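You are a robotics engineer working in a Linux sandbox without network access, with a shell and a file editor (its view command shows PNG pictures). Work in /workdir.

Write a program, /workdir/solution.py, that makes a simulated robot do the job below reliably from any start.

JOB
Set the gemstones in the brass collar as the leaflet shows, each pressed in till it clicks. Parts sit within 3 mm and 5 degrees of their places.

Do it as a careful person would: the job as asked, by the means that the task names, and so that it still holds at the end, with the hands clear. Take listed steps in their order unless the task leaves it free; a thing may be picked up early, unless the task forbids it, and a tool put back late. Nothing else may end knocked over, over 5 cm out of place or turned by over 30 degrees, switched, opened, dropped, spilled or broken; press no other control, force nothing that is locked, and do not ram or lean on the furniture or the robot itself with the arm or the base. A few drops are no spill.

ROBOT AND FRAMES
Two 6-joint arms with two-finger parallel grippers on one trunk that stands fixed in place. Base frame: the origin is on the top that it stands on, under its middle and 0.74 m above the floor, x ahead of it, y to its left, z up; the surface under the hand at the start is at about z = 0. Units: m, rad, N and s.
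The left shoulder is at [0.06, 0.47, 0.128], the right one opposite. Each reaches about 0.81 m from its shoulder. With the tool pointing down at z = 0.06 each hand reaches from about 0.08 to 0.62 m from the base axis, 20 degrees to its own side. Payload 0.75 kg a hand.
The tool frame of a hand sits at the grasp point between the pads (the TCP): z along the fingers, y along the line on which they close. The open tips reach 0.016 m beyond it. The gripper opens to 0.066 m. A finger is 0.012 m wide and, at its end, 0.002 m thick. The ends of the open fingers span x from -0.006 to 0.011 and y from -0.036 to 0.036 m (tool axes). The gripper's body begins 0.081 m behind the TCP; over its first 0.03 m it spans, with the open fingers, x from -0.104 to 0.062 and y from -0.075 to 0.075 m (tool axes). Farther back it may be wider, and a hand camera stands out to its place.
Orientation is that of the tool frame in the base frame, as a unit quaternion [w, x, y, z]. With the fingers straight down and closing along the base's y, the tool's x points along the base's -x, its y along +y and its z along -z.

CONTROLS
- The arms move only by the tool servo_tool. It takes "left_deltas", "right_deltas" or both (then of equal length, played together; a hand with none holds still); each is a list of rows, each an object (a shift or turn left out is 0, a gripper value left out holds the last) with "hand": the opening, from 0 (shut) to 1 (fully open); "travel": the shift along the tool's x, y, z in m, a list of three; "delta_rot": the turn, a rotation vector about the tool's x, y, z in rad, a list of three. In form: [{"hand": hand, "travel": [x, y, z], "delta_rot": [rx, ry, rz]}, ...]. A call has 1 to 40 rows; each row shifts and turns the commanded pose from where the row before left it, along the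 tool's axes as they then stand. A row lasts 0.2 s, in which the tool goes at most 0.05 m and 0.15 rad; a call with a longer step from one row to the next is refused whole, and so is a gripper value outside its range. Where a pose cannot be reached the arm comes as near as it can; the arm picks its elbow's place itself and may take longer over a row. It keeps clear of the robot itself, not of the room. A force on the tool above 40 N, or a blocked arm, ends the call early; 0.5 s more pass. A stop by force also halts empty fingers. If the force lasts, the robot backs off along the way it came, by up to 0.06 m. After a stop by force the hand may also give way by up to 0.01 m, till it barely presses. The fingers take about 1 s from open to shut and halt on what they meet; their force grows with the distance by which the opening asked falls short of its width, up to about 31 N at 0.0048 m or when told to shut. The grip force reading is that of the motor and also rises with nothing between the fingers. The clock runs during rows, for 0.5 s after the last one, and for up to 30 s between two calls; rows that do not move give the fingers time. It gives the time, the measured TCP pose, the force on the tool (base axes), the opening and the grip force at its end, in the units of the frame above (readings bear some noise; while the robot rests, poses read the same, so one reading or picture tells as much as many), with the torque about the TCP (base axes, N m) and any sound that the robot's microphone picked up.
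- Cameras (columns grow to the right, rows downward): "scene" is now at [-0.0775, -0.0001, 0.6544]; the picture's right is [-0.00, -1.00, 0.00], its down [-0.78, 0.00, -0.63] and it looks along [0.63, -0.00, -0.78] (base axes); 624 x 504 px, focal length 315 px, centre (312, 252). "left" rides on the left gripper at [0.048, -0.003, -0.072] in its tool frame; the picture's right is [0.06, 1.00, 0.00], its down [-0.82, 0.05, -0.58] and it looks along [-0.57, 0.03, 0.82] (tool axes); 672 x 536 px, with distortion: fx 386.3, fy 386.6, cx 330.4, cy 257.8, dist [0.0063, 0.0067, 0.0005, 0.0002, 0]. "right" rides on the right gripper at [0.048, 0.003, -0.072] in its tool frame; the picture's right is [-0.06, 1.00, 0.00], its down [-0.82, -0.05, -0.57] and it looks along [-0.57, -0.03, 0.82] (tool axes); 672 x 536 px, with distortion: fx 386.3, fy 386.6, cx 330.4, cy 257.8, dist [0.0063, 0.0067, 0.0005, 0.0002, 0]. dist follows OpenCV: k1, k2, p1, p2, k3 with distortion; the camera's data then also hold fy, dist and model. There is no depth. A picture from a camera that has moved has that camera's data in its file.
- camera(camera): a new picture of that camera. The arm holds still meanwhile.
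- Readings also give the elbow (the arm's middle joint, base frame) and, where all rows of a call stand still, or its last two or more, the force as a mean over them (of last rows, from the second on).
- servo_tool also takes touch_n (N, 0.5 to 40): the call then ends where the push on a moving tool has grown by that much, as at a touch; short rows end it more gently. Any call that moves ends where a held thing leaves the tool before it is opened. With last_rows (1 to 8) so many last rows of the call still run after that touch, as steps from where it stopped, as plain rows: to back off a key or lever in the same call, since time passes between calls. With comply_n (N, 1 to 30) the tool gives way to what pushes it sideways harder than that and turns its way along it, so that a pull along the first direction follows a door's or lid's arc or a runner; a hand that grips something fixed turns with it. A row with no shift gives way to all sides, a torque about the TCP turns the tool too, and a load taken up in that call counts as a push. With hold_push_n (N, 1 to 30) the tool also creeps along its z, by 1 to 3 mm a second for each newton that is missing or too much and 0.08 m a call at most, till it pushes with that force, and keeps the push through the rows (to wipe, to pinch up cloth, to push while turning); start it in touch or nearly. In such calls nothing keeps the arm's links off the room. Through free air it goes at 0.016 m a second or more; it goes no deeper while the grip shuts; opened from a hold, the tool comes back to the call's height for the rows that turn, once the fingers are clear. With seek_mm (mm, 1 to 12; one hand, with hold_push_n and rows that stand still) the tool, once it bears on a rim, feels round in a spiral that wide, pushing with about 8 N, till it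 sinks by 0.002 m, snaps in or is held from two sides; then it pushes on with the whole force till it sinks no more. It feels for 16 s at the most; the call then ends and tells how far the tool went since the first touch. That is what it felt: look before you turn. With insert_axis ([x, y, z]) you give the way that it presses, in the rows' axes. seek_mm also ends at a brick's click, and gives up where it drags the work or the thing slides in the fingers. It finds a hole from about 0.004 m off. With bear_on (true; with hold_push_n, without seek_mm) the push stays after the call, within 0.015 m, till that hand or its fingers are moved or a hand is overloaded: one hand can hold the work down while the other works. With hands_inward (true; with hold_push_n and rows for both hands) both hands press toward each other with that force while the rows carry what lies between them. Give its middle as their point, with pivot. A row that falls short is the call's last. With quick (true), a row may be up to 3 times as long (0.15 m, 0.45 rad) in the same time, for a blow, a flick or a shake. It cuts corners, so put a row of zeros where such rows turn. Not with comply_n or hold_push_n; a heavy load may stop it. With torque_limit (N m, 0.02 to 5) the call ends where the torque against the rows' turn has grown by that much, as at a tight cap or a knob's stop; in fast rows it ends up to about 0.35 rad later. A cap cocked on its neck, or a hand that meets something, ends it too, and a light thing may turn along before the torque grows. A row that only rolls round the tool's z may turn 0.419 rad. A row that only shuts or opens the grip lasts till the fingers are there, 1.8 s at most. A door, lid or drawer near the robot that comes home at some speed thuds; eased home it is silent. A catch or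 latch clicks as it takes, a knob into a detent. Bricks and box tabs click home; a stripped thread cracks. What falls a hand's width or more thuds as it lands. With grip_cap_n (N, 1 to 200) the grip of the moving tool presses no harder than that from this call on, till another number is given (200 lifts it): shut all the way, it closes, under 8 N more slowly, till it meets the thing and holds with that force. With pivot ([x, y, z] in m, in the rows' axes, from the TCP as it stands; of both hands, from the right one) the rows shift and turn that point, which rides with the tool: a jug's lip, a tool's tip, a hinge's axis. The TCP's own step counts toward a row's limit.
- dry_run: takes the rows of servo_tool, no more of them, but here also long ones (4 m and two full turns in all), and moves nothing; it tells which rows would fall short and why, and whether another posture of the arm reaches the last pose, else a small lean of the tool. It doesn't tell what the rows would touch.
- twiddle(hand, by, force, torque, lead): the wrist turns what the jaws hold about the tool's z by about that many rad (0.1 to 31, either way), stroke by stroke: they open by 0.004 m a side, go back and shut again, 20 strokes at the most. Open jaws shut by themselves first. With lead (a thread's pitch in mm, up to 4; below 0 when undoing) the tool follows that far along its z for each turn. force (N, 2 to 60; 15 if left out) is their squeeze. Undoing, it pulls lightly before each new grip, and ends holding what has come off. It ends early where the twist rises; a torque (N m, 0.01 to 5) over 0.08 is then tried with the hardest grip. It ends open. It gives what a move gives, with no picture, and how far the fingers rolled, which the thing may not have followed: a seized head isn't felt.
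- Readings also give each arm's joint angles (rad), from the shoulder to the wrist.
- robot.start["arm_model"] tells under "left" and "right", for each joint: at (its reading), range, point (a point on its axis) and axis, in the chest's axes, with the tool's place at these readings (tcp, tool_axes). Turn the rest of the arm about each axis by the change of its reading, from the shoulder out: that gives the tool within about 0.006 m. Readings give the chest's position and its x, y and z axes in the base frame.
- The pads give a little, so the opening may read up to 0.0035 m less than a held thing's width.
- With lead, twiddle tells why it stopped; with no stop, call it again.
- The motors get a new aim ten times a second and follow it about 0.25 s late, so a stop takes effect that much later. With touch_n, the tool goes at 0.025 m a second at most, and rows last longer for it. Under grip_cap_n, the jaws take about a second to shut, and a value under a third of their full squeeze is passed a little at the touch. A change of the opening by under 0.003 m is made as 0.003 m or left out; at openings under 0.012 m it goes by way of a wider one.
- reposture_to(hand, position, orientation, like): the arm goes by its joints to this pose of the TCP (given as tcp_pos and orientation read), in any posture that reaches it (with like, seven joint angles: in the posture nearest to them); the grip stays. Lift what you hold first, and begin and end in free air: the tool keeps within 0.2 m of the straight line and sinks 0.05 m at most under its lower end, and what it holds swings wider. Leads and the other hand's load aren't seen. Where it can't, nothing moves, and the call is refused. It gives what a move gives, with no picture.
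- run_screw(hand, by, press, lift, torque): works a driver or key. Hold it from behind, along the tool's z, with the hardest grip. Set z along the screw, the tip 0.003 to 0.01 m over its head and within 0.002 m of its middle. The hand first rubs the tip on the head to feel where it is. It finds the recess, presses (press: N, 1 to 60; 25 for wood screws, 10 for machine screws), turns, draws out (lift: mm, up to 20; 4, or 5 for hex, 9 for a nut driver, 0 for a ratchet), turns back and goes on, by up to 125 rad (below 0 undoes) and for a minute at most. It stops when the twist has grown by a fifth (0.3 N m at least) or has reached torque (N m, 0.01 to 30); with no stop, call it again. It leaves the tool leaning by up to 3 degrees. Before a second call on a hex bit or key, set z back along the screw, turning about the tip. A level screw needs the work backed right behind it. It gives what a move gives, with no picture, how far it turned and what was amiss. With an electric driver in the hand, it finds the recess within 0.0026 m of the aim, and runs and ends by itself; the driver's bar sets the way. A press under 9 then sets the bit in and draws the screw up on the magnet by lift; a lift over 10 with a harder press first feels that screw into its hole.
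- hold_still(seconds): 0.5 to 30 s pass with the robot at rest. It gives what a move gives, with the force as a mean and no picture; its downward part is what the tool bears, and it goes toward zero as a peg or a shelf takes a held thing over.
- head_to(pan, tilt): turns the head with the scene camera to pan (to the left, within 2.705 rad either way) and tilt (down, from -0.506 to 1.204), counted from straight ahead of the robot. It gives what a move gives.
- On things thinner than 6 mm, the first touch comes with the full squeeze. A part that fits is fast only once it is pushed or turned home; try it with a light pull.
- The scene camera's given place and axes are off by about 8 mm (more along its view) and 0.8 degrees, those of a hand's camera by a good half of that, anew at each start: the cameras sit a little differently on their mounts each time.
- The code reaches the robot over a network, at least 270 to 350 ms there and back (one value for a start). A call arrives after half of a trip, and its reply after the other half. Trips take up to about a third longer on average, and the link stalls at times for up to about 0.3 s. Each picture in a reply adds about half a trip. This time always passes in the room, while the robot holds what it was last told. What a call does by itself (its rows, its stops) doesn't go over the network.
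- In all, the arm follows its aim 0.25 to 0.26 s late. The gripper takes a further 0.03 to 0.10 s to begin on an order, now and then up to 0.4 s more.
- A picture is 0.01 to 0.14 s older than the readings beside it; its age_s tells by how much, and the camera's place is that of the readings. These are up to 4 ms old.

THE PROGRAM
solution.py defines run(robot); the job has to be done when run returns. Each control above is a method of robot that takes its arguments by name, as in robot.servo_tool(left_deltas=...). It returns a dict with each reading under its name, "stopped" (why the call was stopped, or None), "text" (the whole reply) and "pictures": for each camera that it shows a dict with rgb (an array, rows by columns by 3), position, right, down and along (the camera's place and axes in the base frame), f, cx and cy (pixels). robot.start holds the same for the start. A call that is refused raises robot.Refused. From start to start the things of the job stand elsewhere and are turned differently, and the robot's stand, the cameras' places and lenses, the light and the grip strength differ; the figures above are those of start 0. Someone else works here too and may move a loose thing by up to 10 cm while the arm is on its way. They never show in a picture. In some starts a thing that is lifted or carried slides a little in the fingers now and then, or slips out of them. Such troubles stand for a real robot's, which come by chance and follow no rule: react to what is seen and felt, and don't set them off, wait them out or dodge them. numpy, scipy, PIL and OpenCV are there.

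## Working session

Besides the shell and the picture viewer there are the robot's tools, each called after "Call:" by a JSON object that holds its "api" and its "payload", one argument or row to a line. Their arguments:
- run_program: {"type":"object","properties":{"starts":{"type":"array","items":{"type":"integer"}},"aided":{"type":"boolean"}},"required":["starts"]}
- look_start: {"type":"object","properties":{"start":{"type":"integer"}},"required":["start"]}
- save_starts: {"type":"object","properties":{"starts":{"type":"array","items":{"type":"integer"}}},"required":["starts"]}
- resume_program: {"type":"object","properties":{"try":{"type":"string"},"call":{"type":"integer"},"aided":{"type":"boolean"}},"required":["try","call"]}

Start 0 reads:
t: 0.0
left_tcp_pos: [0.3149, 0.1621, 0.2253]
left_orientation: [-0.005, 0.001, 1.0, 0.004]
left_force: [-0.7, 0.3, 1.1]
left_moment: [0.0, -0.02, -0.02]
left_grip_width: 0.066
left_grasp_force: 0.1
left_joint angles: [0.878, 0.145, 0.0, 1.396, 0.002, 1.613, 0.876]
left_elbow: [0.1249, 0.3911, 0.4159]
right_tcp_pos: [0.3278, -0.1347, 0.2242]
right_orientation: [-0.004, 0.0, 1.0, -0.006]
right_force: [0.5, -0.5, 0.3]
right_moment: [0.03, -0.01, 0.01]
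right_grip_width: 0.066
right_grasp_force: 0.1
right_joint angles: [0.897, 0.253, 0.0, 1.25, 0.0, 1.655, 0.895]
right_elbow: [0.1429, -0.3662, 0.4041]
chest position: [0.0001, -0.0001, 0.1279]
chest axes: [[1.0, -0.0004, 0.0], [0.0004, 1.0, 0.0], [0.0, 0.0, 1.0]]
head pan, tilt: [-0.002, 0.892]
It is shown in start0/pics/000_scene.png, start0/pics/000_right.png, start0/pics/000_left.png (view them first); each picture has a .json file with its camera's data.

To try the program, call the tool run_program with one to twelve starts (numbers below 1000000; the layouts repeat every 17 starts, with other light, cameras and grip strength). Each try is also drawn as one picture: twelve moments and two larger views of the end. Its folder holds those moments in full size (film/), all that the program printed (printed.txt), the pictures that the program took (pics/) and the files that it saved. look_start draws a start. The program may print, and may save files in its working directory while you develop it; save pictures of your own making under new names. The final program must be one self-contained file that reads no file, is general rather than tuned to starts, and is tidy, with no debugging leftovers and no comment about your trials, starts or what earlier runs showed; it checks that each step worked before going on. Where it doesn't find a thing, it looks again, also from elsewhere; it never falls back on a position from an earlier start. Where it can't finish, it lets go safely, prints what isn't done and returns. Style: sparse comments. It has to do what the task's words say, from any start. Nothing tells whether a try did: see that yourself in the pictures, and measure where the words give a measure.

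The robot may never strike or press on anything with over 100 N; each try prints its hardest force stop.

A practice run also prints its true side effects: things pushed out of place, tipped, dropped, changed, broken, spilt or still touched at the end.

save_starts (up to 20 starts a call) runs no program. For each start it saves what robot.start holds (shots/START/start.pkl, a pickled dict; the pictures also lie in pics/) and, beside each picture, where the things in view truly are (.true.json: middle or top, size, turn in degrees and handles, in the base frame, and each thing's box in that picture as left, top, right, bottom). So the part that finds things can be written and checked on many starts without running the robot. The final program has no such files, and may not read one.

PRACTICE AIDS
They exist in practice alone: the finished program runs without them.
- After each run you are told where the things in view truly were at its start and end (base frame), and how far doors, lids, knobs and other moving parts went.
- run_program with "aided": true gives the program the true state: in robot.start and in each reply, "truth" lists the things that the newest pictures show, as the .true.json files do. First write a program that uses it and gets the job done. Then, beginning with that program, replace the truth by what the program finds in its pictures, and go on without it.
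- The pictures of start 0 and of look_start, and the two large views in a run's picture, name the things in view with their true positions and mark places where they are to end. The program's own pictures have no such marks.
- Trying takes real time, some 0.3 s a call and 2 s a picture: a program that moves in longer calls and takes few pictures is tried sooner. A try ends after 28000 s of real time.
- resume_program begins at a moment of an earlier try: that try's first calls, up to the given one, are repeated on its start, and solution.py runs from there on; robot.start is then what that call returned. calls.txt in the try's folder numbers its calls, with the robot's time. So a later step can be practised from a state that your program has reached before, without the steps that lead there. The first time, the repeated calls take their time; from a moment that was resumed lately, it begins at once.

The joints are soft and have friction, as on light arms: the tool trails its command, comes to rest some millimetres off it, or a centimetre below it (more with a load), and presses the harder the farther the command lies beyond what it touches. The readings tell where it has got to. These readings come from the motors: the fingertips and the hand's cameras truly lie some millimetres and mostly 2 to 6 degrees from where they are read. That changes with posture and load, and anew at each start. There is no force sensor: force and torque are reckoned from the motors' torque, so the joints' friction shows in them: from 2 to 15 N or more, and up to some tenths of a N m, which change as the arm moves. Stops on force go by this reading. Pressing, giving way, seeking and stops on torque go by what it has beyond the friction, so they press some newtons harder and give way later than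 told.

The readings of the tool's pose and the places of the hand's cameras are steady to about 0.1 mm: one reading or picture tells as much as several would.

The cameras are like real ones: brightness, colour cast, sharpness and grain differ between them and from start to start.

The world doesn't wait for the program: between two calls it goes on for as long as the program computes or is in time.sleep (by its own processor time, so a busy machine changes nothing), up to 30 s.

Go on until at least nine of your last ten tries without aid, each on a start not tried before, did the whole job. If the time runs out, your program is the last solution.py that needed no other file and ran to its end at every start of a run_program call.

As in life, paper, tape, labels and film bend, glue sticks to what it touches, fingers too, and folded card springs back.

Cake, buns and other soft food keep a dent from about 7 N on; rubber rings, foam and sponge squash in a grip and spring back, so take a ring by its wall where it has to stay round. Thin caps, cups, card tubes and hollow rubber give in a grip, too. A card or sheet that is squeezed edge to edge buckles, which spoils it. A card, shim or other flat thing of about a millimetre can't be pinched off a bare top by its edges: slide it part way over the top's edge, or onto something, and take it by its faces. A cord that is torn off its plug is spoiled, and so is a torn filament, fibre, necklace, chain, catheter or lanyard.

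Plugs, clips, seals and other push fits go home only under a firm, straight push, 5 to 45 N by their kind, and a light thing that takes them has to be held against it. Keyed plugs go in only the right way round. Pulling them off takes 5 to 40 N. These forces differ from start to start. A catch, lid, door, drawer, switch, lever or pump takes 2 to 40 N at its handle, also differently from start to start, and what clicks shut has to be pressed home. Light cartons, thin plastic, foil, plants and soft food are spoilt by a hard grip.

```bash
cd /workdir; ls -laR . | head -50; cat start0/pics/*.json; nproc; free -g; python3 -c "import cv2, scipy, numpy; print(cv2.__version__, scipy.__version__, numpy.__version__)"
```

```text
.:
total 16
drwxr-xr-x  4 agent agent 4096 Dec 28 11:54 .
drwxr-xr-x 22 root  root  4096 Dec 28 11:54 ..
drwxr-xr-x  2 agent agent 4096 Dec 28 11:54 pics
drwxr-xr-x  3 agent agent 4096 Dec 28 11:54 start0

./pics:
total 8
drwxr-xr-x 2 agent agent 4096 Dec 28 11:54 .
drwxr-xr-x 4 agent agent 4096 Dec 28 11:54 ..

./start0:
total 12
drwxr-xr-x 3 agent agent 4096 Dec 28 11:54 .
drwxr-xr-x 4 agent agent 4096 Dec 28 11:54 ..
drwxr-xr-x 2 agent agent 4096 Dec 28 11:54 pics

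./start0/pics:
total 1512
drwxr-xr-x 2 agent agent   4096 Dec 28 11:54 .
drwxr-xr-x 3 agent agent   4096 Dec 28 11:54 ..
-rw-r--r-- 1 agent agent    275 Jan  1  1970 000_left.json
-rw-r--r-- 1 agent agent 509566 Jan  1  1970 000_left.png
-rw-r--r-- 1 agent agent    278 Jan  1  1970 000_right.json
-rw-r--r-- 1 agent agent 477057 Jan  1  1970 000_right.png
-rw-r--r-- 1 agent agent    197 Jan  1  1970 000_scene.json
-rw-r--r-- 1 agent agent 535749 Jan  1  1970 000_scene.png
{"position": [0.2686, 0.1589, 0.2958], "right": [-0.0593, 0.9981, 0.0104], "down": [0.8209, 0.0428, 0.5696], "along": [0.5681, 0.0423, -0.8218], "f": 386.3, "cx": 330.4, "cy": 257.8, "fy": 386.6, "dist": [0.0063, 0.0067, 0.0005, 0.0002, 0], "model": "radial", "age_s": 0.026}{"position": [0.2807, -0.1309, 0.2952], "right": [0.0592, 0.9982, -0.0103], "down": [0.8211, -0.0428, 0.5692], "along": [0.5677, -0.0422, -0.8221], "f": 386.3, "cx": 330.4, "cy": 257.8, "fy": 386.6, "dist": [0.0063, 0.0067, 0.0005, 0.0002, 0], "model": "radial", "age_s": 0.039}{"position": [-0.0775, -0.0001, 0.6544], "right": [-0.002, -1.0, 0.0], "down": [-0.7786, 0.0015, -0.6275], "along": [0.6275, -0.0012, -0.7786], "f": 315.3, "cx": 312.0, "cy": 252.0, "age_s": 0.015}2
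               total        used        free      shared  buff/cache   available
Mem:               3           0           3           0           0           3
Swap:              0           0           0
4.12.0 1.16.1 2.3.5
```

View /workdir/start0/pics/000_scene.png

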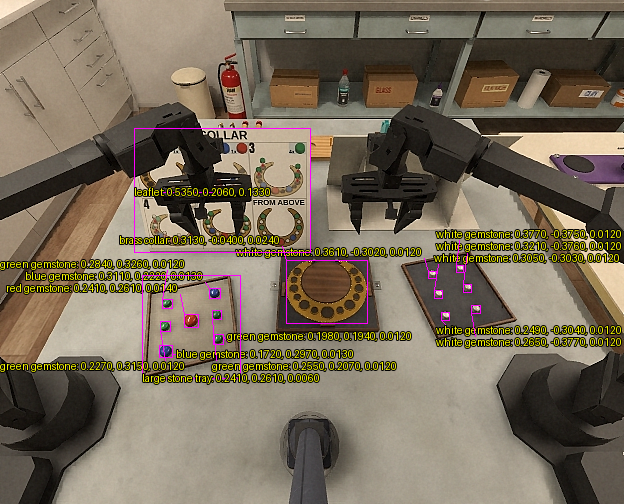

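View /workdir/start0/pics/000_right.png

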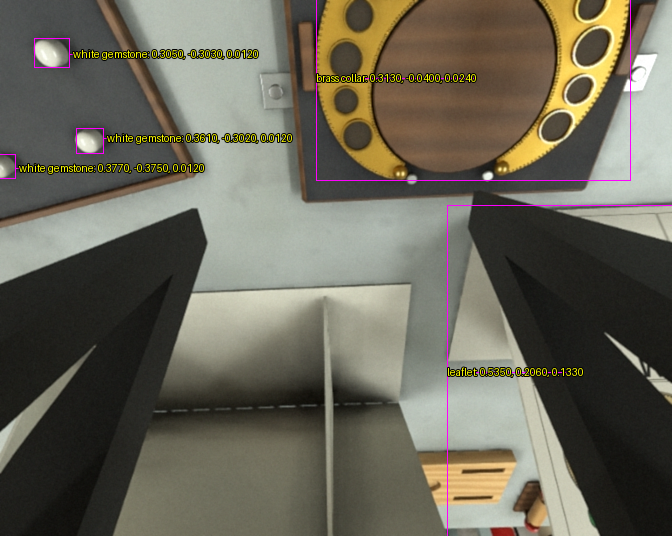

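View /workdir/start0/pics/000_left.png

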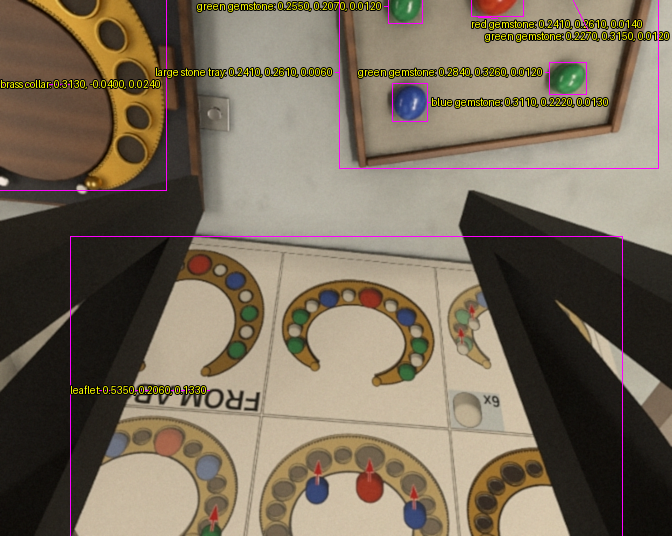

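Call:
{"api": "save_starts", "payload": {
  "starts": [0,1,2,3,4,5,6,7,8,9,10,11,12,13,14,15,16]
}}

```text
shots/0: start.pkl, pics/000_scene.true.json, pics/000_right.true.json, pics/000_left.true.json
shots/1: start.pkl, pics/000_scene.true.json, pics/000_right.true.json, pics/000_left.true.json
shots/2: start.pkl, pics/000_scene.true.json, pics/000_right.true.json, pics/000_left.true.json
shots/3: start.pkl, pics/000_scene.true.json, pics/000_right.true.json, pics/000_left.true.json
shots/4: start.pkl, pics/000_scene.true.json, pics/000_right.true.json, pics/000_left.true.json
shots/5: start.pkl, pics/000_scene.true.json, pics/000_right.true.json, pics/000_left.true.json
shots/6: start.pkl, pics/000_scene.true.json, pics/000_right.true.json, pics/000_left.true.json
shots/7: start.pkl, pics/000_scene.true.json, pics/000_right.true.json, pics/000_left.true.json
shots/8: start.pkl, pics/000_scene.true.json, pics/000_right.true.json, pics/000_left.true.json
shots/9: start.pkl, pics/000_scene.true.json, pics/000_right.true.json, pics/000_left.true.json
shots/10: start.pkl, pics/000_scene.true.json, pics/000_right.true.json, pics/000_left.true.json
shots/11: start.pkl, pics/000_scene.true.json, pics/000_right.true.json, pics/000_left.true.json
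shots/12: start.pkl, pics/000_scene.true.json, pics/000_right.true.json, pics/000_left.true.json
shots/13: start.pkl, pics/000_scene.true.json, pics/000_right.true.json, pics/000_left.true.json
shots/14: start.pkl, pics/000_scene.true.json, pics/000_right.true.json, pics/000_left.true.json
shots/15: start.pkl, pics/000_scene.true.json, pics/000_right.true.json, pics/000_left.true.json
shots/16: start.pkl, pics/000_scene.true.json, pics/000_right.true.json, pics/000_left.true.json
```

```bash
cd /workdir; ls shots/0 shots/0/pics; cat shots/0/pics/000_scene.true.json; python3 -c "
import pickle
s=pickle.load(open('shots/0/start.pkl','rb'))
for k,v in s.items():
    if k!='pictures': print(k, v)
for k,v in s['pictures'].items():
    print(k,{a:(b if a!='rgb' else b.shape) for a,b in v.items()})
"
```

```text
shots/0:
pics
start.pkl

shots/0/pics:
000_left.json
000_left.png
000_left.true.json
000_right.json
000_right.png
000_right.true.json
000_scene.json
000_scene.png
000_scene.true.json
{"time_s": 0.0, "things": [{"name": "red gemstone", "centre": [0.241, 0.261, 0.014], "size": [0.028, 0.028, 0.017], "yaw": -76.0, "tilt": 0, "foot_top_z": [0.005, 0.022], "box": [184, 314, 198, 327]}, {"name": "white gemstone", "centre": [0.249, -0.304, 0.012], "size": [0.015, 0.015, 0.013], "yaw": -78.0, "tilt": 0, "foot_top_z": [0.005, 0.018], "box": [441, 312, 449, 320]}, {"name": "white gemstone", "centre": [0.265, -0.377, 0.012], "size": [0.015, 0.015, 0.013], "yaw": -78.0, "tilt": 0, "foot_top_z": [0.005, 0.018], "box": [471, 305, 480, 313]}, {"name": "blue gemstone", "centre": [0.311, 0.222, 0.013], "size": [0.023, 0.023, 0.016], "yaw": -76.0, "tilt": 0, "foot_top_z": [0.005, 0.021], "box": [209, 288, 220, 298]}, {"name": "blue gemstone", "centre": [0.172, 0.297, 0.013], "size": [0.023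, 0.023, 0.016], "yaw": -76.0, "tilt": 0, "foot_top_z": [0.005, 0.021], "box": [159, 345, 172, 357]}, {"name": "white gemstone", "centre": [0.305, -0.303, 0.012], "size": [0.015, 0.015, 0.013], "yaw": -78.0, "tilt": 0, "foot_top_z": [0.005, 0.018], "box": [434, 290, 442, 298]}, {"name": "white gemstone", "centre": [0.321, -0.376, 0.012], "size": [0.015, 0.015, 0.013], "yaw": -78.0, "tilt": 0, "foot_top_z": [0.005, 0.018], "box": [463, 284, 471, 292]}, {"name": "green gemstone", "centre": [0.284, 0.326, 0.012], "size": [0.019, 0.019, 0.014], "yaw": -76.0, "tilt": 0, "foot_top_z": [0.005, 0.02], "box": [162, 299, 172, 308]}, {"name": "green gemstone", "centre": [0.198, 0.194, 0.012], "size": [0.019, 0.019, 0.014], "yaw": -76.0, "tilt": 0, "foot_top_z": [0.005, 0.02], "box": [213, 334, 223, 344]}, {"name": "white gemstone", "centre": [0.361, -0.302, 0.012], "size": [0.015, 0.015, 0.013], "yaw": -78.0, "tilt": 0, "foot_top_z": [0.005, 0.018], "box": [428, 271, 436, 278]}, {"name": "white gemstone", "centre": [0.377, -0.375, 0.012], "size": [0.015, 0.015, 0.013], "yaw": -78.0, "tilt": 0, "foot_top_z": [0.005, 0.018], "box": [456, 265, 463, 272]}, {"name": "green gemstone", "centre": [0.255, 0.207, 0.012], "size": [0.019, 0.019, 0.014], "yaw": -76.0, "tilt": 0, "foot_top_z": [0.005, 0.02], "box": [212, 310, 221, 319]}, {"name": "green gemstone", "centre": [0.227, 0.315, 0.012], "size": [0.019, 0.019, 0.014], "yaw": -76.0, "tilt": 0, "foot_top_z": [0.005, 0.02], "box": [160, 321, 170, 331]}, {"name": "brass collar", "centre": [0.313, -0.04, 0.024], "size": [0.189, 0.167, 0.011], "yaw": -90.0, "tilt": 0, "foot_top_z": [0.018, 0.029], "box": [286, 260, 367, 323]}, {"name": "large stone tray", "centre": [0.241, 0.261, 0.006], "size": [0.19, 0.2, 0.012], "yaw": -76.0, "tilt": 0, "foot_top_z":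 [0.0, 0.012], "box": [142, 275, 240, 378]}, {"name": "leaflet", "centre": [0.535, 0.206, 0.133], "size": [0.42, 0.193, 0.265], "yaw": -90.0, "tilt": 0, "foot_top_z": [0.0, 0.265], "box": [134, 128, 310, 252]}]}stopped None
text t: 0.0
left_tcp_pos: [0.3149, 0.1621, 0.2253]
left_orientation: [-0.005, 0.001, 1.0, 0.004]
left_force: [-0.7, 0.3, 1.1]
left_moment: [0.0, -0.02, -0.02]
left_grip_width: 0.066
left_grasp_force: 0.1
left_joint angles: [0.878, 0.145, 0.0, 1.396, 0.002, 1.613, 0.876]
left_elbow: [0.1249, 0.3911, 0.4159]
right_tcp_pos: [0.3278, -0.1347, 0.2242]
right_orientation: [-0.004, 0.0, 1.0, -0.006]
right_force: [0.5, -0.5, 0.3]
right_moment: [0.03, -0.01, 0.01]
right_grip_width: 0.066
right_grasp_force: 0.1
right_joint angles: [0.897, 0.253, 0.0, 1.25, 0.0, 1.655, 0.895]
right_elbow: [0.1429, -0.3662, 0.4041]
chest position: [0.0001, -0.0001, 0.1279]
chest axes: [[1.0, -0.0004, 0.0], [0.0004, 1.0, 0.0], [0.0, 0.0, 1.0]]
head pan, tilt: [-0.002, 0.892]
t 0.0
left_tcp_pos [0.3149, 0.1621, 0.2253]
left_orientation [-0.005, 0.001, 1.0, 0.004]
left_force [-0.7, 0.3, 1.1]
left_moment [0.0, -0.02, -0.02]
left_grip_width 0.066
left_grasp_force 0.1
left_joint angles [0.878, 0.145, 0.0, 1.396, 0.002, 1.613, 0.876]
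left_elbow [0.1249, 0.3911, 0.4159]
right_tcp_pos [0.3278, -0.1347, 0.2242]
right_orientation [-0.004, 0.0, 1.0, -0.006]
right_force [0.5, -0.5, 0.3]
right_moment [0.03, -0.01, 0.01]
right_grip_width 0.066
right_grasp_force 0.1
right_joint angles [0.897, 0.253, 0.0, 1.25, 0.0, 1.655, 0.895]
right_elbow [0.1429, -0.3662, 0.4041]
chest position [0.0001, -0.0001, 0.1279]
chest axes [[1.0, -0.0004, 0.0], [0.0004, 1.0, 0.0], [0.0, 0.0, 1.0]]
head pan, tilt [-0.002, 0.892]
arm_model {'left': {'at': [0.87842, 0.14486, 0.0, 1.39696, 0.0014, 1.61199, 0.87685], 'range': [[-3.05433, 3.05433], [-1.81514, 1.22173], [0.0, 0.0], [0.03491, 3.10669], [-3.05433, 3.05433], [-1.8326, 2.19911], [-3.05433, 3.05433]], 'point': [[0.06, 0.47, -0.048], [0.06, 0.47, 0.0], [0.06, 0.47, 0.0], [0.1253, 0.3913, 0.2883], [0.2529, 0.2374, 0.2941], [0.3167, 0.1605, 0.297], [0.3157, 0.1614, 0.1923]], 'axis': [[0.0, 0.0, -1.0], [0.7698, 0.6383, 0.0], [0.0, 0.0, 0.0], [0.7698, 0.6383, 0.0], [-0.6381, 0.7694, -0.029], [0.7698, 0.6383, -0.0014], [0.0088, -0.0085, 0.9999]], 'slides': [False, False, False, False, False, False, False], 'tcp': [0.315, 0.1622, 0.0973], 'tool_axes': [[-1.0, 0.0008, 0.0081], [0.0008, 1.0, 0.0085], [-0.008, 0.0085, -0.9999]]}, 'right': {'at': [0.8971, 0.25307, 0.0, 1.24966, 0.00035, 1.65405, 0.89605], 'range': [[-3.05433, 3.05433], [-1.81514, 1.22173], [0.0, 0.0], [0.03491, 3.10669], [-3.05433, 3.05433], [-1.8326, 2.19911], [-3.05433, 3.05433]], 'point': [[0.06, -0.47, -0.048], [0.06, -0.47, 0.0], [0.06, -0.47, 0.0], [0.1428, -0.3663, 0.2756], [0.2673, -0.2103, 0.2892], [0.3296, -0.1323, 0.296], [0.3286, -0.1336, 0.1913]], 'axis': [[0.0, 0.0, 1.0], [-0.7815, 0.6239, 0.0], [0.0, 0.0, 0.0], [-0.7815, 0.6239, 0.0], [0.6224, 0.7797, 0.0681], [-0.7815, 0.6239, 0.0003], [-0.0096, -0.0116,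 -0.9999]], 'slides': [False, False, False, False, False, False, False], 'tcp': [0.3277, -0.1347, 0.0963], 'tool_axes': [[-1.0, -0.0002, 0.0088], [-0.0003, 0.9999, -0.0116], [-0.0088, -0.0116, -0.9999]]}}
scene {'position': array([-7.750e-02, -1.000e-04,  6.544e-01]), 'right': array([-0.002, -1.   ,  0.   ]), 'down': array([-0.7786,  0.0015, -0.6275]), 'along': array([ 0.6275, -0.0012, -0.7786]), 'f': 315.3, 'cx': 312.0, 'cy': 252.0, 'age_s': 0.015, 'rgb': (504, 624, 3)}
right {'position': array([ 0.2807, -0.1309,  0.2952]), 'right': array([ 0.0592,  0.9982, -0.0103]), 'down': array([ 0.8211, -0.0428,  0.5692]), 'along': array([ 0.5677, -0.0422, -0.8221]), 'f': 386.3, 'cx': 330.4, 'cy': 257.8, 'fy': 386.6, 'dist': array([0.0063, 0.0067, 0.0005, 0.0002, 0.    ]), 'model': 'radial', 'age_s': 0.039, 'rgb': (536, 672, 3)}
left {'position': array([0.2686, 0.1589, 0.2958]), 'right': array([-0.0593,  0.9981,  0.0104]), 'down': array([0.8209, 0.0428, 0.5696]), 'along': array([ 0.5681,  0.0423, -0.8218]), 'f': 386.3, 'cx': 330.4, 'cy': 257.8, 'fy': 386.6, 'dist': array([0.0063, 0.0067, 0.0005, 0.0002, 0.    ]), 'model': 'radial', 'age_s': 0.026, 'rgb': (536, 672, 3)}
```

```bash
cd /workdir; mkdir -p tmp; python3 -c "
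import pickle, json, numpy as np, cv2
ims=[]
for i in range(17):
    s=pickle.load(open(f'shots/{i}/start.pkl','rb'))
    im=s['pictures']['scene']['rgb'][90:420,70:560].copy()
    cv2.putText(im,str(i),(5,20),0,0.7,(255,0,0),2)
    ims.append(im)
    t=json.load(open(f'shots/{i}/pics/000_scene.true.json'))['things']
    print(i, s['left_tcp_pos'], s['right_tcp_pos'], s['chest position'], s['pictures']['scene']['position'], s['pictures']['scene']['f'], s['pictures']['left']['f'])
    from collections import Counter
    print('   ',Counter((x['name'],tuple(x['size'])) for x in t if 'gem' in x['name']))
    for x in t:
        if 'gem' not in x['name']: print('   ',x['name'],x['centre'],x['size'],x['yaw'])
ims.append(ims[0]*0)
for k in range(2):
    g=np.vstack([np.hstack(ims[k*9+r*3:k*9+r*3+3]) for r in range(3)])
    cv2.imwrite(f'tmp/grid{k}.png',g[:,:,::-1])
"
```

```text
0 [0.3149, 0.1621, 0.2253] [0.3278, -0.1347, 0.2242] [0.0001, -0.0001, 0.1279] [-7.750e-02 -1.000e-04  6.544e-01] 315.3 386.3
    Counter({('white gemstone', (0.015, 0.015, 0.013)): 6, ('green gemstone', (0.019, 0.019, 0.014)): 4, ('blue gemstone', (0.023, 0.023, 0.016)): 2, ('red gemstone', (0.028, 0.028, 0.017)): 1})
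    brass collar [0.313, -0.04, 0.024] [0.189, 0.167, 0.011] -90.0
    large stone tray [0.241, 0.261, 0.006] [0.19, 0.2, 0.012] -76.0
    leaflet [0.535, 0.206, 0.133] [0.42, 0.193, 0.265] -90.0
1 [0.334, 0.118, 0.2697] [0.3323, -0.123, 0.2242] [0.0002, -0.0001, 0.128] [-0.091  -0.0158  0.6414] 260.4 386.3
    Counter({('white gemstone', (0.015, 0.015, 0.013)): 4, ('green gemstone', (0.019, 0.019, 0.014)): 4, ('blue gemstone', (0.023, 0.023, 0.016)): 2, ('red gemstone', (0.028, 0.028, 0.017)): 1})
    brass collar [0.313, -0.04, 0.024] [0.189, 0.167, 0.011] -90.0
    large stone tray [0.282, 0.233, 0.006] [0.19, 0.2, 0.012] -74.0
    small stone tray [0.297, -0.327, 0.006] [0.19, 0.2, 0.012] -76.0
    leaflet [0.611, -0.265, 0.133] [0.42, 0.193, 0.265] 90.0
    leaflet [0.63, 0.206, 0.133] [0.42, 0.193, 0.265] -81.0
2 [0.3169, 0.274, 0.2865] [0.3491, -0.0612, 0.2232] [0.0001, -0.0002, 0.1279] [-0.0757  0.0026  0.6569] 257.1 386.3
    Counter({('white gemstone', (0.015, 0.015, 0.013)): 6, ('green gemstone', (0.019, 0.019, 0.014)): 4, ('blue gemstone', (0.023, 0.023, 0.016)): 2, ('red gemstone', (0.028, 0.028, 0.017)): 1})
    brass collar [0.313, 0.01, 0.024] [0.189, 0.167, 0.011] -90.0
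    large stone tray [0.234, 0.284, 0.006] [0.19, 0.2, 0.012] -57.0
    small stone tray [0.279, -0.261, 0.006] [0.19, 0.2, 0.012] -79.0
3 [0.3422, 0.241, 0.2506] [0.2895, -0.0117, 0.223] [0.0, -0.0001, 0.1279] [-0.0893  0.0065  0.6416] 292.5 386.3
    Counter({('white gemstone', (0.015, 0.015, 0.013)): 6, ('green gemstone', (0.019, 0.019, 0.014)): 4, ('blue gemstone', (0.023, 0.023, 0.016)): 2, ('red gemstone', (0.028, 0.028, 0.017)): 1})
    brass collar [0.213, 0.01, 0.024] [0.189, 0.167, 0.011] -90.0
    leaflet [0.538, 0.246, 0.133] [0.42, 0.193, 0.265] -102.0
    large stone tray [0.237, 0.31, 0.006] [0.19, 0.2, 0.012] -104.0
4 [0.3166, 0.1596, 0.2252] [0.3249, -0.1419, 0.2249] [-0.0, -0.0001, 0.1279] [-0.6502  0.1245  1.1186] 692.4 386.3
    Counter({('white gemstone', (0.015, 0.015, 0.013)): 6, ('green gemstone', (0.019, 0.019, 0.014)): 4, ('blue gemstone', (0.023, 0.023, 0.016)): 2, ('red gemstone', (0.028, 0.028, 0.017)): 1})
    brass collar [0.313, -0.04, 0.024] [0.189, 0.167, 0.011] -90.0
    large stone tray [0.287, 0.266, 0.006] [0.19, 0.2, 0.012] -105.0
    small stone tray [0.281, -0.316, 0.006] [0.19, 0.2, 0.012] -74.0
5 [0.3126, 0.2788, 0.3291] [0.2887, -0.0349, 0.2687] [-0.0001, 0.0, 0.128] [-0.1005  0.0042  0.6324] 321.8 386.3
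    Counter({('white gemstone', (0.015, 0.015, 0.013)): 6, ('green gemstone', (0.019, 0.019, 0.014)): 4, ('blue gemstone', (0.023, 0.023, 0.016)): 2, ('red gemstone', (0.028, 0.028, 0.017)): 1})
    brass collar [0.263, 0.01, 0.024] [0.189, 0.167, 0.011] -90.0
    leaflet [0.523, 0.27, 0.133] [0.42, 0.193, 0.265] -100.0
    large stone tray [0.252, 0.294, 0.006] [0.19, 0.2, 0.012] -87.0
6 [0.3166, 0.159, 0.2249] [0.3201, -0.152, 0.2253] [-0.0002, -0.0001, 0.1278] [-0.0945 -0.0023  0.6369] 268.1 386.3
    Counter({('white gemstone', (0.015, 0.015, 0.013)): 6, ('green gemstone', (0.019, 0.019, 0.014)): 4, ('blue gemstone', (0.023, 0.023, 0.016)): 2, ('red gemstone', (0.028, 0.028, 0.017)): 1})
    leaflet [0.515, 0.238, 0.133] [0.42, 0.193, 0.265] -105.0
    brass collar [0.213, -0.04, 0.024] [0.189, 0.167, 0.011] -90.0
    leaflet [0.511, -0.265, 0.133] [0.42, 0.193, 0.265] 90.0
7 [0.3506, 0.2941, 0.277] [0.3477, -0.0672, 0.2452] [-0.0002, 0.0001, 0.128] [-0.0933 -0.001   0.6379] 239.3 386.3
    Counter({('green gemstone', (0.019, 0.019, 0.014)): 4, ('white gemstone', (0.015, 0.015, 0.013)): 3, ('blue gemstone', (0.023, 0.023, 0.016)): 2, ('red gemstone', (0.028, 0.028, 0.017)): 1})
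    brass collar [0.263, 0.01, 0.024] [0.189, 0.167, 0.011] -90.0
    leaflet [0.529, 0.246, 0.133] [0.42, 0.193, 0.265] -97.0
    large stone tray [0.218, 0.263, 0.006] [0.19, 0.2, 0.012] -78.0
    leaflet [0.561, -0.215, 0.133] [0.42, 0.193, 0.265] 90.0
    small stone tray [0.119, -0.233, 0.006] [0.19, 0.2, 0.012] -71.0
8 [0.2766, 0.0876, 0.2786] [0.3311, -0.125, 0.2245] [-0.0, 0.0001, 0.1281] [-0.085   0.0028  0.6456] 286.9 386.3
    Counter({('white gemstone', (0.015, 0.015, 0.013)): 6, ('green gemstone', (0.019, 0.019, 0.014)): 4, ('blue gemstone', (0.023, 0.023, 0.016)): 2, ('red gemstone', (0.028, 0.028, 0.017)): 1})
    brass collar [0.313, -0.04, 0.024] [0.189, 0.167, 0.011] -90.0
    small stone tray [0.329, -0.34, 0.006] [0.19, 0.2, 0.012] -96.0
    large stone tray [0.267, 0.246, 0.006] [0.19, 0.2, 0.012] -95.0
9 [0.3067, 0.178, 0.2505] [0.2814, -0.0693, 0.2524] [0.0001, -0.0001, 0.128] [-0.091  -0.0033  0.6399] 292.2 386.3
    Counter({('white gemstone', (0.015, 0.015, 0.013)): 6, ('green gemstone', (0.019, 0.019, 0.014)): 4, ('blue gemstone', (0.023, 0.023, 0.016)): 2, ('red gemstone', (0.028, 0.028, 0.017)): 1})
    brass collar [0.213, -0.04, 0.024] [0.189, 0.167, 0.011] -90.0
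    large stone tray [0.205, 0.249, 0.006] [0.19, 0.2, 0.012] -74.0
    leaflet [0.534, 0.21, 0.133] [0.42, 0.193, 0.265] -74.0
10 [0.3727, 0.2425, 0.2252] [0.3528, -0.0362, 0.2231] [-0.0002, -0.0001, 0.128] [-1.3176  0.4964  1.2087] 615.3 386.3
    Counter({('green gemstone', (0.019, 0.019, 0.014)): 4, ('blue gemstone', (0.023, 0.023, 0.016)): 2, ('red gemstone', (0.028, 0.028, 0.017)): 1})
    brass collar [0.313, 0.01, 0.024] [0.189, 0.167, 0.011] -90.0
    large stone tray [0.28, 0.284, 0.006] [0.19, 0.2, 0.012] -65.0
    leaflet [0.592, 0.262, 0.133] [0.42, 0.193, 0.265] -79.0
    leaflet [0.611, -0.215, 0.133] [0.42, 0.193, 0.265] 90.0
    small stone tray [0.187, -0.258, 0.006] [0.19, 0.2, 0.012] -68.0
11 [0.3509, 0.2285, 0.225] [0.3478, -0.0679, 0.2237] [0.0, 0.0002, 0.1281] [-0.4406  1.2812  1.4417] 692.4 386.3
    Counter({('green gemstone', (0.019, 0.019, 0.014)): 3, ('blue gemstone', (0.023, 0.023, 0.016)): 2, ('white gemstone', (0.015, 0.015, 0.013)): 2, ('red gemstone', (0.028, 0.028, 0.017)): 1})
    brass collar [0.313, 0.01, 0.024] [0.189, 0.167, 0.011] -90.0
    large stone tray [0.276, 0.306, 0.006] [0.19, 0.2, 0.012] -110.0
    leaflet [0.613, 0.234, 0.133] [0.42, 0.193, 0.265] -86.0
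    small stone tray [0.252, -0.238, 0.006] [0.19, 0.2, 0.012] -96.0
    leaflet [0.611, -0.215, 0.133] [0.42, 0.193, 0.265] 90.0
12 [0.3033, 0.184, 0.2715] [0.3403, -0.0986, 0.2235] [-0.0, -0.0, 0.1282] [-0.0854  0.0091  0.6458] 299.4 386.3
    Counter({('white gemstone', (0.015, 0.015, 0.013)): 6, ('green gemstone', (0.019, 0.019, 0.014)): 4, ('blue gemstone', (0.023, 0.023, 0.016)): 2, ('red gemstone', (0.028, 0.028, 0.017)): 1})
    brass collar [0.313, 0.01, 0.024] [0.189, 0.167, 0.011] -90.0
    large stone tray [0.3, 0.251, 0.006] [0.19, 0.2, 0.012] -99.0
    small stone tray [0.219, -0.264, 0.006] [0.19, 0.2, 0.012] -72.0
13 [0.3095, 0.2821, 0.3141] [0.2894, -0.0288, 0.2577] [-0.0001, -0.0, 0.1279] [-0.1007  0.0063  0.6324] 265.5 386.3
    Counter({('white gemstone', (0.015, 0.015, 0.013)): 6, ('green gemstone', (0.019, 0.019, 0.014)): 4, ('blue gemstone', (0.023, 0.023, 0.016)): 2, ('red gemstone', (0.028, 0.028, 0.017)): 1})
    brass collar [0.263, 0.01, 0.024] [0.189, 0.167, 0.011] -90.0
    leaflet [0.549, 0.249, 0.133] [0.42, 0.193, 0.265] -83.0
    small stone tray [0.221, -0.246, 0.006] [0.19, 0.2, 0.012] -51.0
14 [0.3572, 0.2184, 0.2257] [0.3521, -0.0392, 0.223] [-0.0003, -0.0001, 0.1278] [-0.0917  0.0066  0.6394] 245.2 386.3
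    Counter({('white gemstone', (0.015, 0.015, 0.013)): 4, ('green gemstone', (0.019, 0.019, 0.014)): 4, ('blue gemstone', (0.023, 0.023, 0.016)): 2, ('red gemstone', (0.028, 0.028, 0.017)): 1})
    brass collar [0.263, 0.01, 0.024] [0.189, 0.167, 0.011] -90.0
    leaflet [0.56, 0.299, 0.133] [0.42, 0.193, 0.265] -89.0
    large stone tray [0.264, 0.316, 0.006] [0.19, 0.2, 0.012] -128.0
    leaflet [0.561, -0.215, 0.133] [0.42, 0.193, 0.265] 90.0
    small stone tray [0.238, -0.286, 0.006] [0.19, 0.2, 0.012] -91.0
15 [0.3118, 0.1692, 0.2929] [0.2749, -0.0937, 0.2732] [0.0, -0.0, 0.1277] [-0.0776  0.0036  0.6544] 296.3 386.3
    Counter({('white gemstone', (0.015, 0.015, 0.013)): 6, ('green gemstone', (0.019, 0.019, 0.014)): 4, ('blue gemstone', (0.023, 0.023, 0.016)): 2, ('red gemstone', (0.028, 0.028, 0.017)): 1})
    brass collar [0.313, -0.04, 0.024] [0.189, 0.167, 0.011] -90.0
    large stone tray [0.273, 0.259, 0.006] [0.19, 0.2, 0.012] -122.0
    small stone tray [0.241, -0.279, 0.006] [0.19, 0.2, 0.012] -93.0
16 [0.2992, 0.1906, 0.2749] [0.3526, -0.0347, 0.2224] [0.0001, -0.0001, 0.128] [-1.003e-01  4.000e-04  6.324e-01] 320.6 386.3
    Counter({('white gemstone', (0.015, 0.015, 0.013)): 6, ('green gemstone', (0.019, 0.019, 0.014)): 4, ('blue gemstone', (0.023, 0.023, 0.016)): 2, ('red gemstone', (0.028, 0.028, 0.017)): 1})
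    brass collar [0.263, 0.01, 0.024] [0.189, 0.167, 0.011] -90.0
    large stone tray [0.252, 0.308, 0.006] [0.19, 0.2, 0.012] -92.0
    leaflet [0.551, 0.244, 0.133] [0.42, 0.193, 0.265] -107.0
```

View /workdir/tmp/grid0.png

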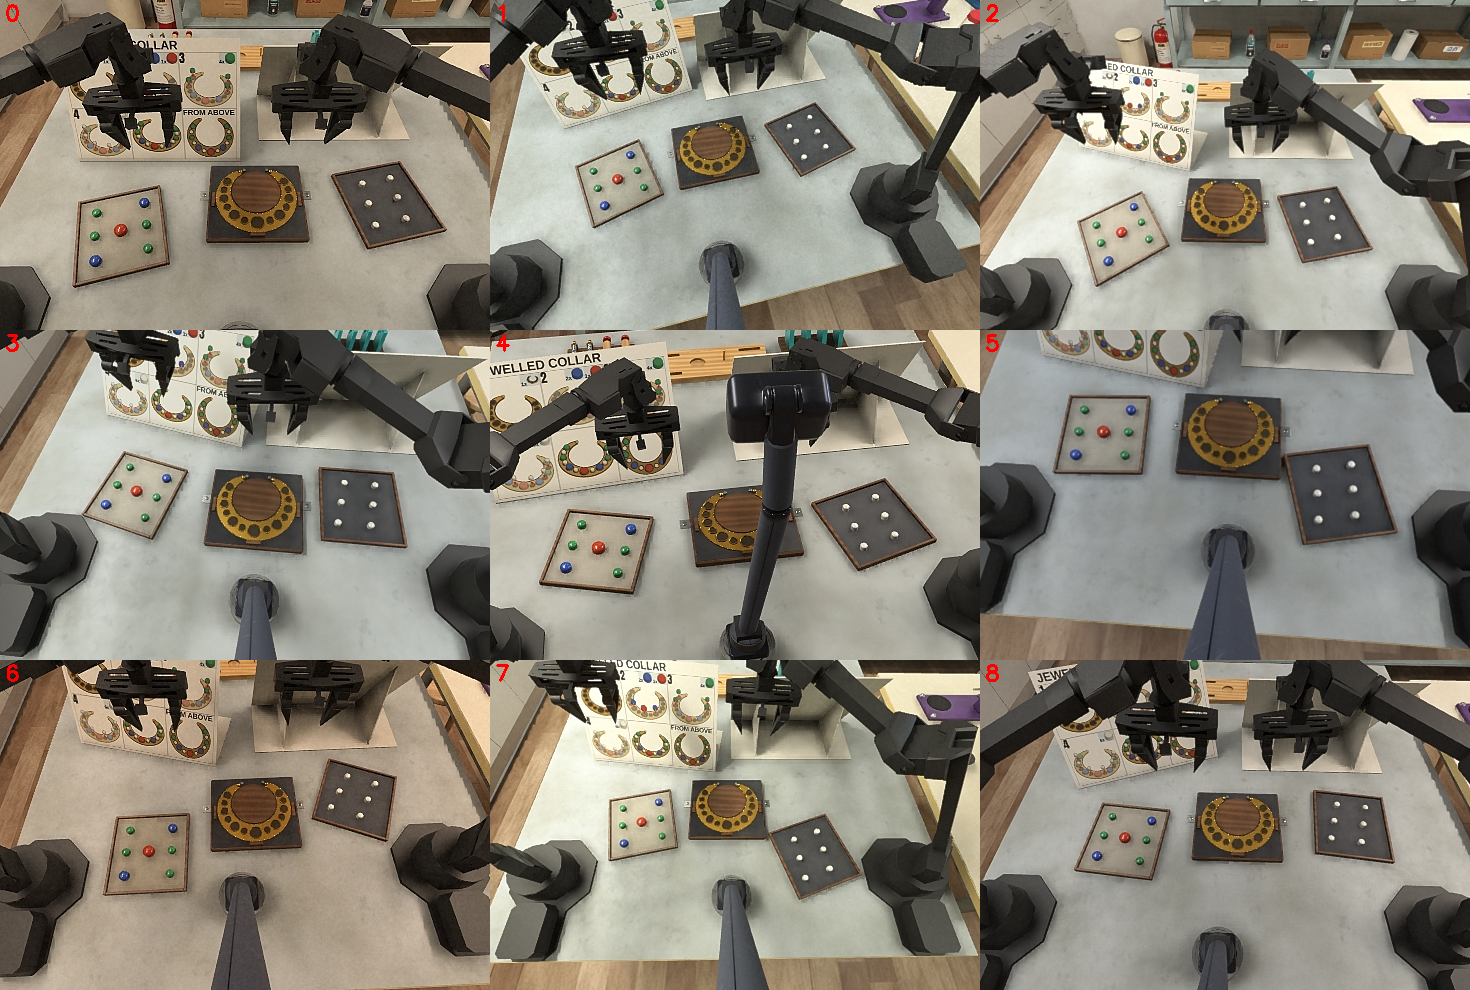

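View /workdir/tmp/grid1.png

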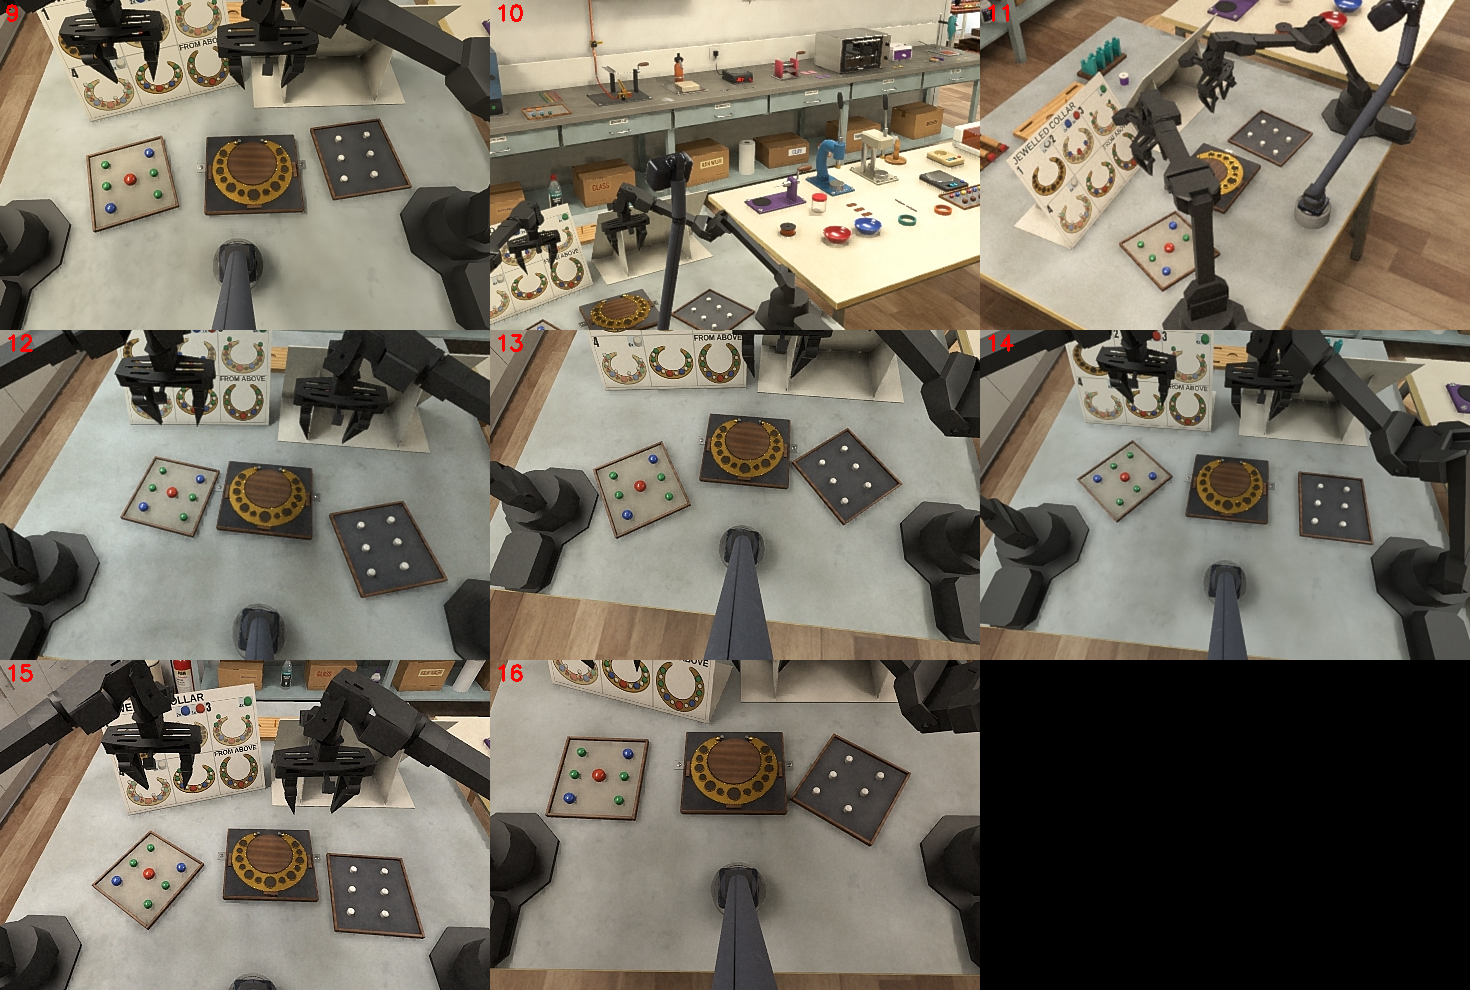

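```bash
cd /workdir; python3 -c "
import pickle, json, numpy as np, cv2
s=pickle.load(open(f'shots/4/start.pkl','rb'))
im=s['pictures']['scene']['rgb'][80:280,30:290]
cv2.imwrite('tmp/a.png',cv2.resize(im,None,fx=4,fy=4,interpolation=cv2.INTER_CUBIC)[:,:,::-1])
ims=[]
for i in [2,3,5,9,13,16]:
    s=pickle.load(open(f'shots/{i}/start.pkl','rb'))
    ims.append(np.vstack([s['pictures']['left']['rgb'],s['pictures']['right']['rgb']]))
cv2.imwrite('tmp/b.png',np.hstack(ims[:3])[:,:,::-1])
cv2.imwrite('tmp/c.png',np.hstack(ims[3:])[:,:,::-1])
print(pickle.load(open(f'shots/4/start.pkl','rb'))['text'])
print(pickle.load(open(f'shots/10/start.pkl','rb'))['pictures'].keys())
"
```

```text
t: 0.0
left_tcp_pos: [0.3166, 0.1596, 0.2252]
left_orientation: [-0.003, 0.001, 1.0, 0.004]
left_force: [-0.4, 0.9, -0.5]
left_moment: [-0.08, 0.02, -0.02]
left_grip_width: 0.066
left_grasp_force: 0.0
left_joint angles: [0.88, 0.154, 0.0, 1.384, 0.0, 1.614, 0.878]
left_elbow: [0.1272, 0.389, 0.415]
right_tcp_pos: [0.3249, -0.1419, 0.2249]
right_orientation: [-0.003, 0.0, 1.0, -0.004]
right_force: [0.3, 0.2, 0.1]
right_moment: [-0.01, 0.02, -0.01]
right_grip_width: 0.066
right_grasp_force: 0.1
right_joint angles: [0.892, 0.225, 0.0, 1.288, 0.0, 1.641, 0.89]
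right_elbow: [0.1379, -0.373, 0.407]
chest position: [-0.0, -0.0001, 0.1279]
chest axes: [[1.0, -0.0004, 0.0], [0.0004, 1.0, 0.0], [0.0, 0.0, 1.0]]
dict_keys(['scene', 'right', 'left'])
```

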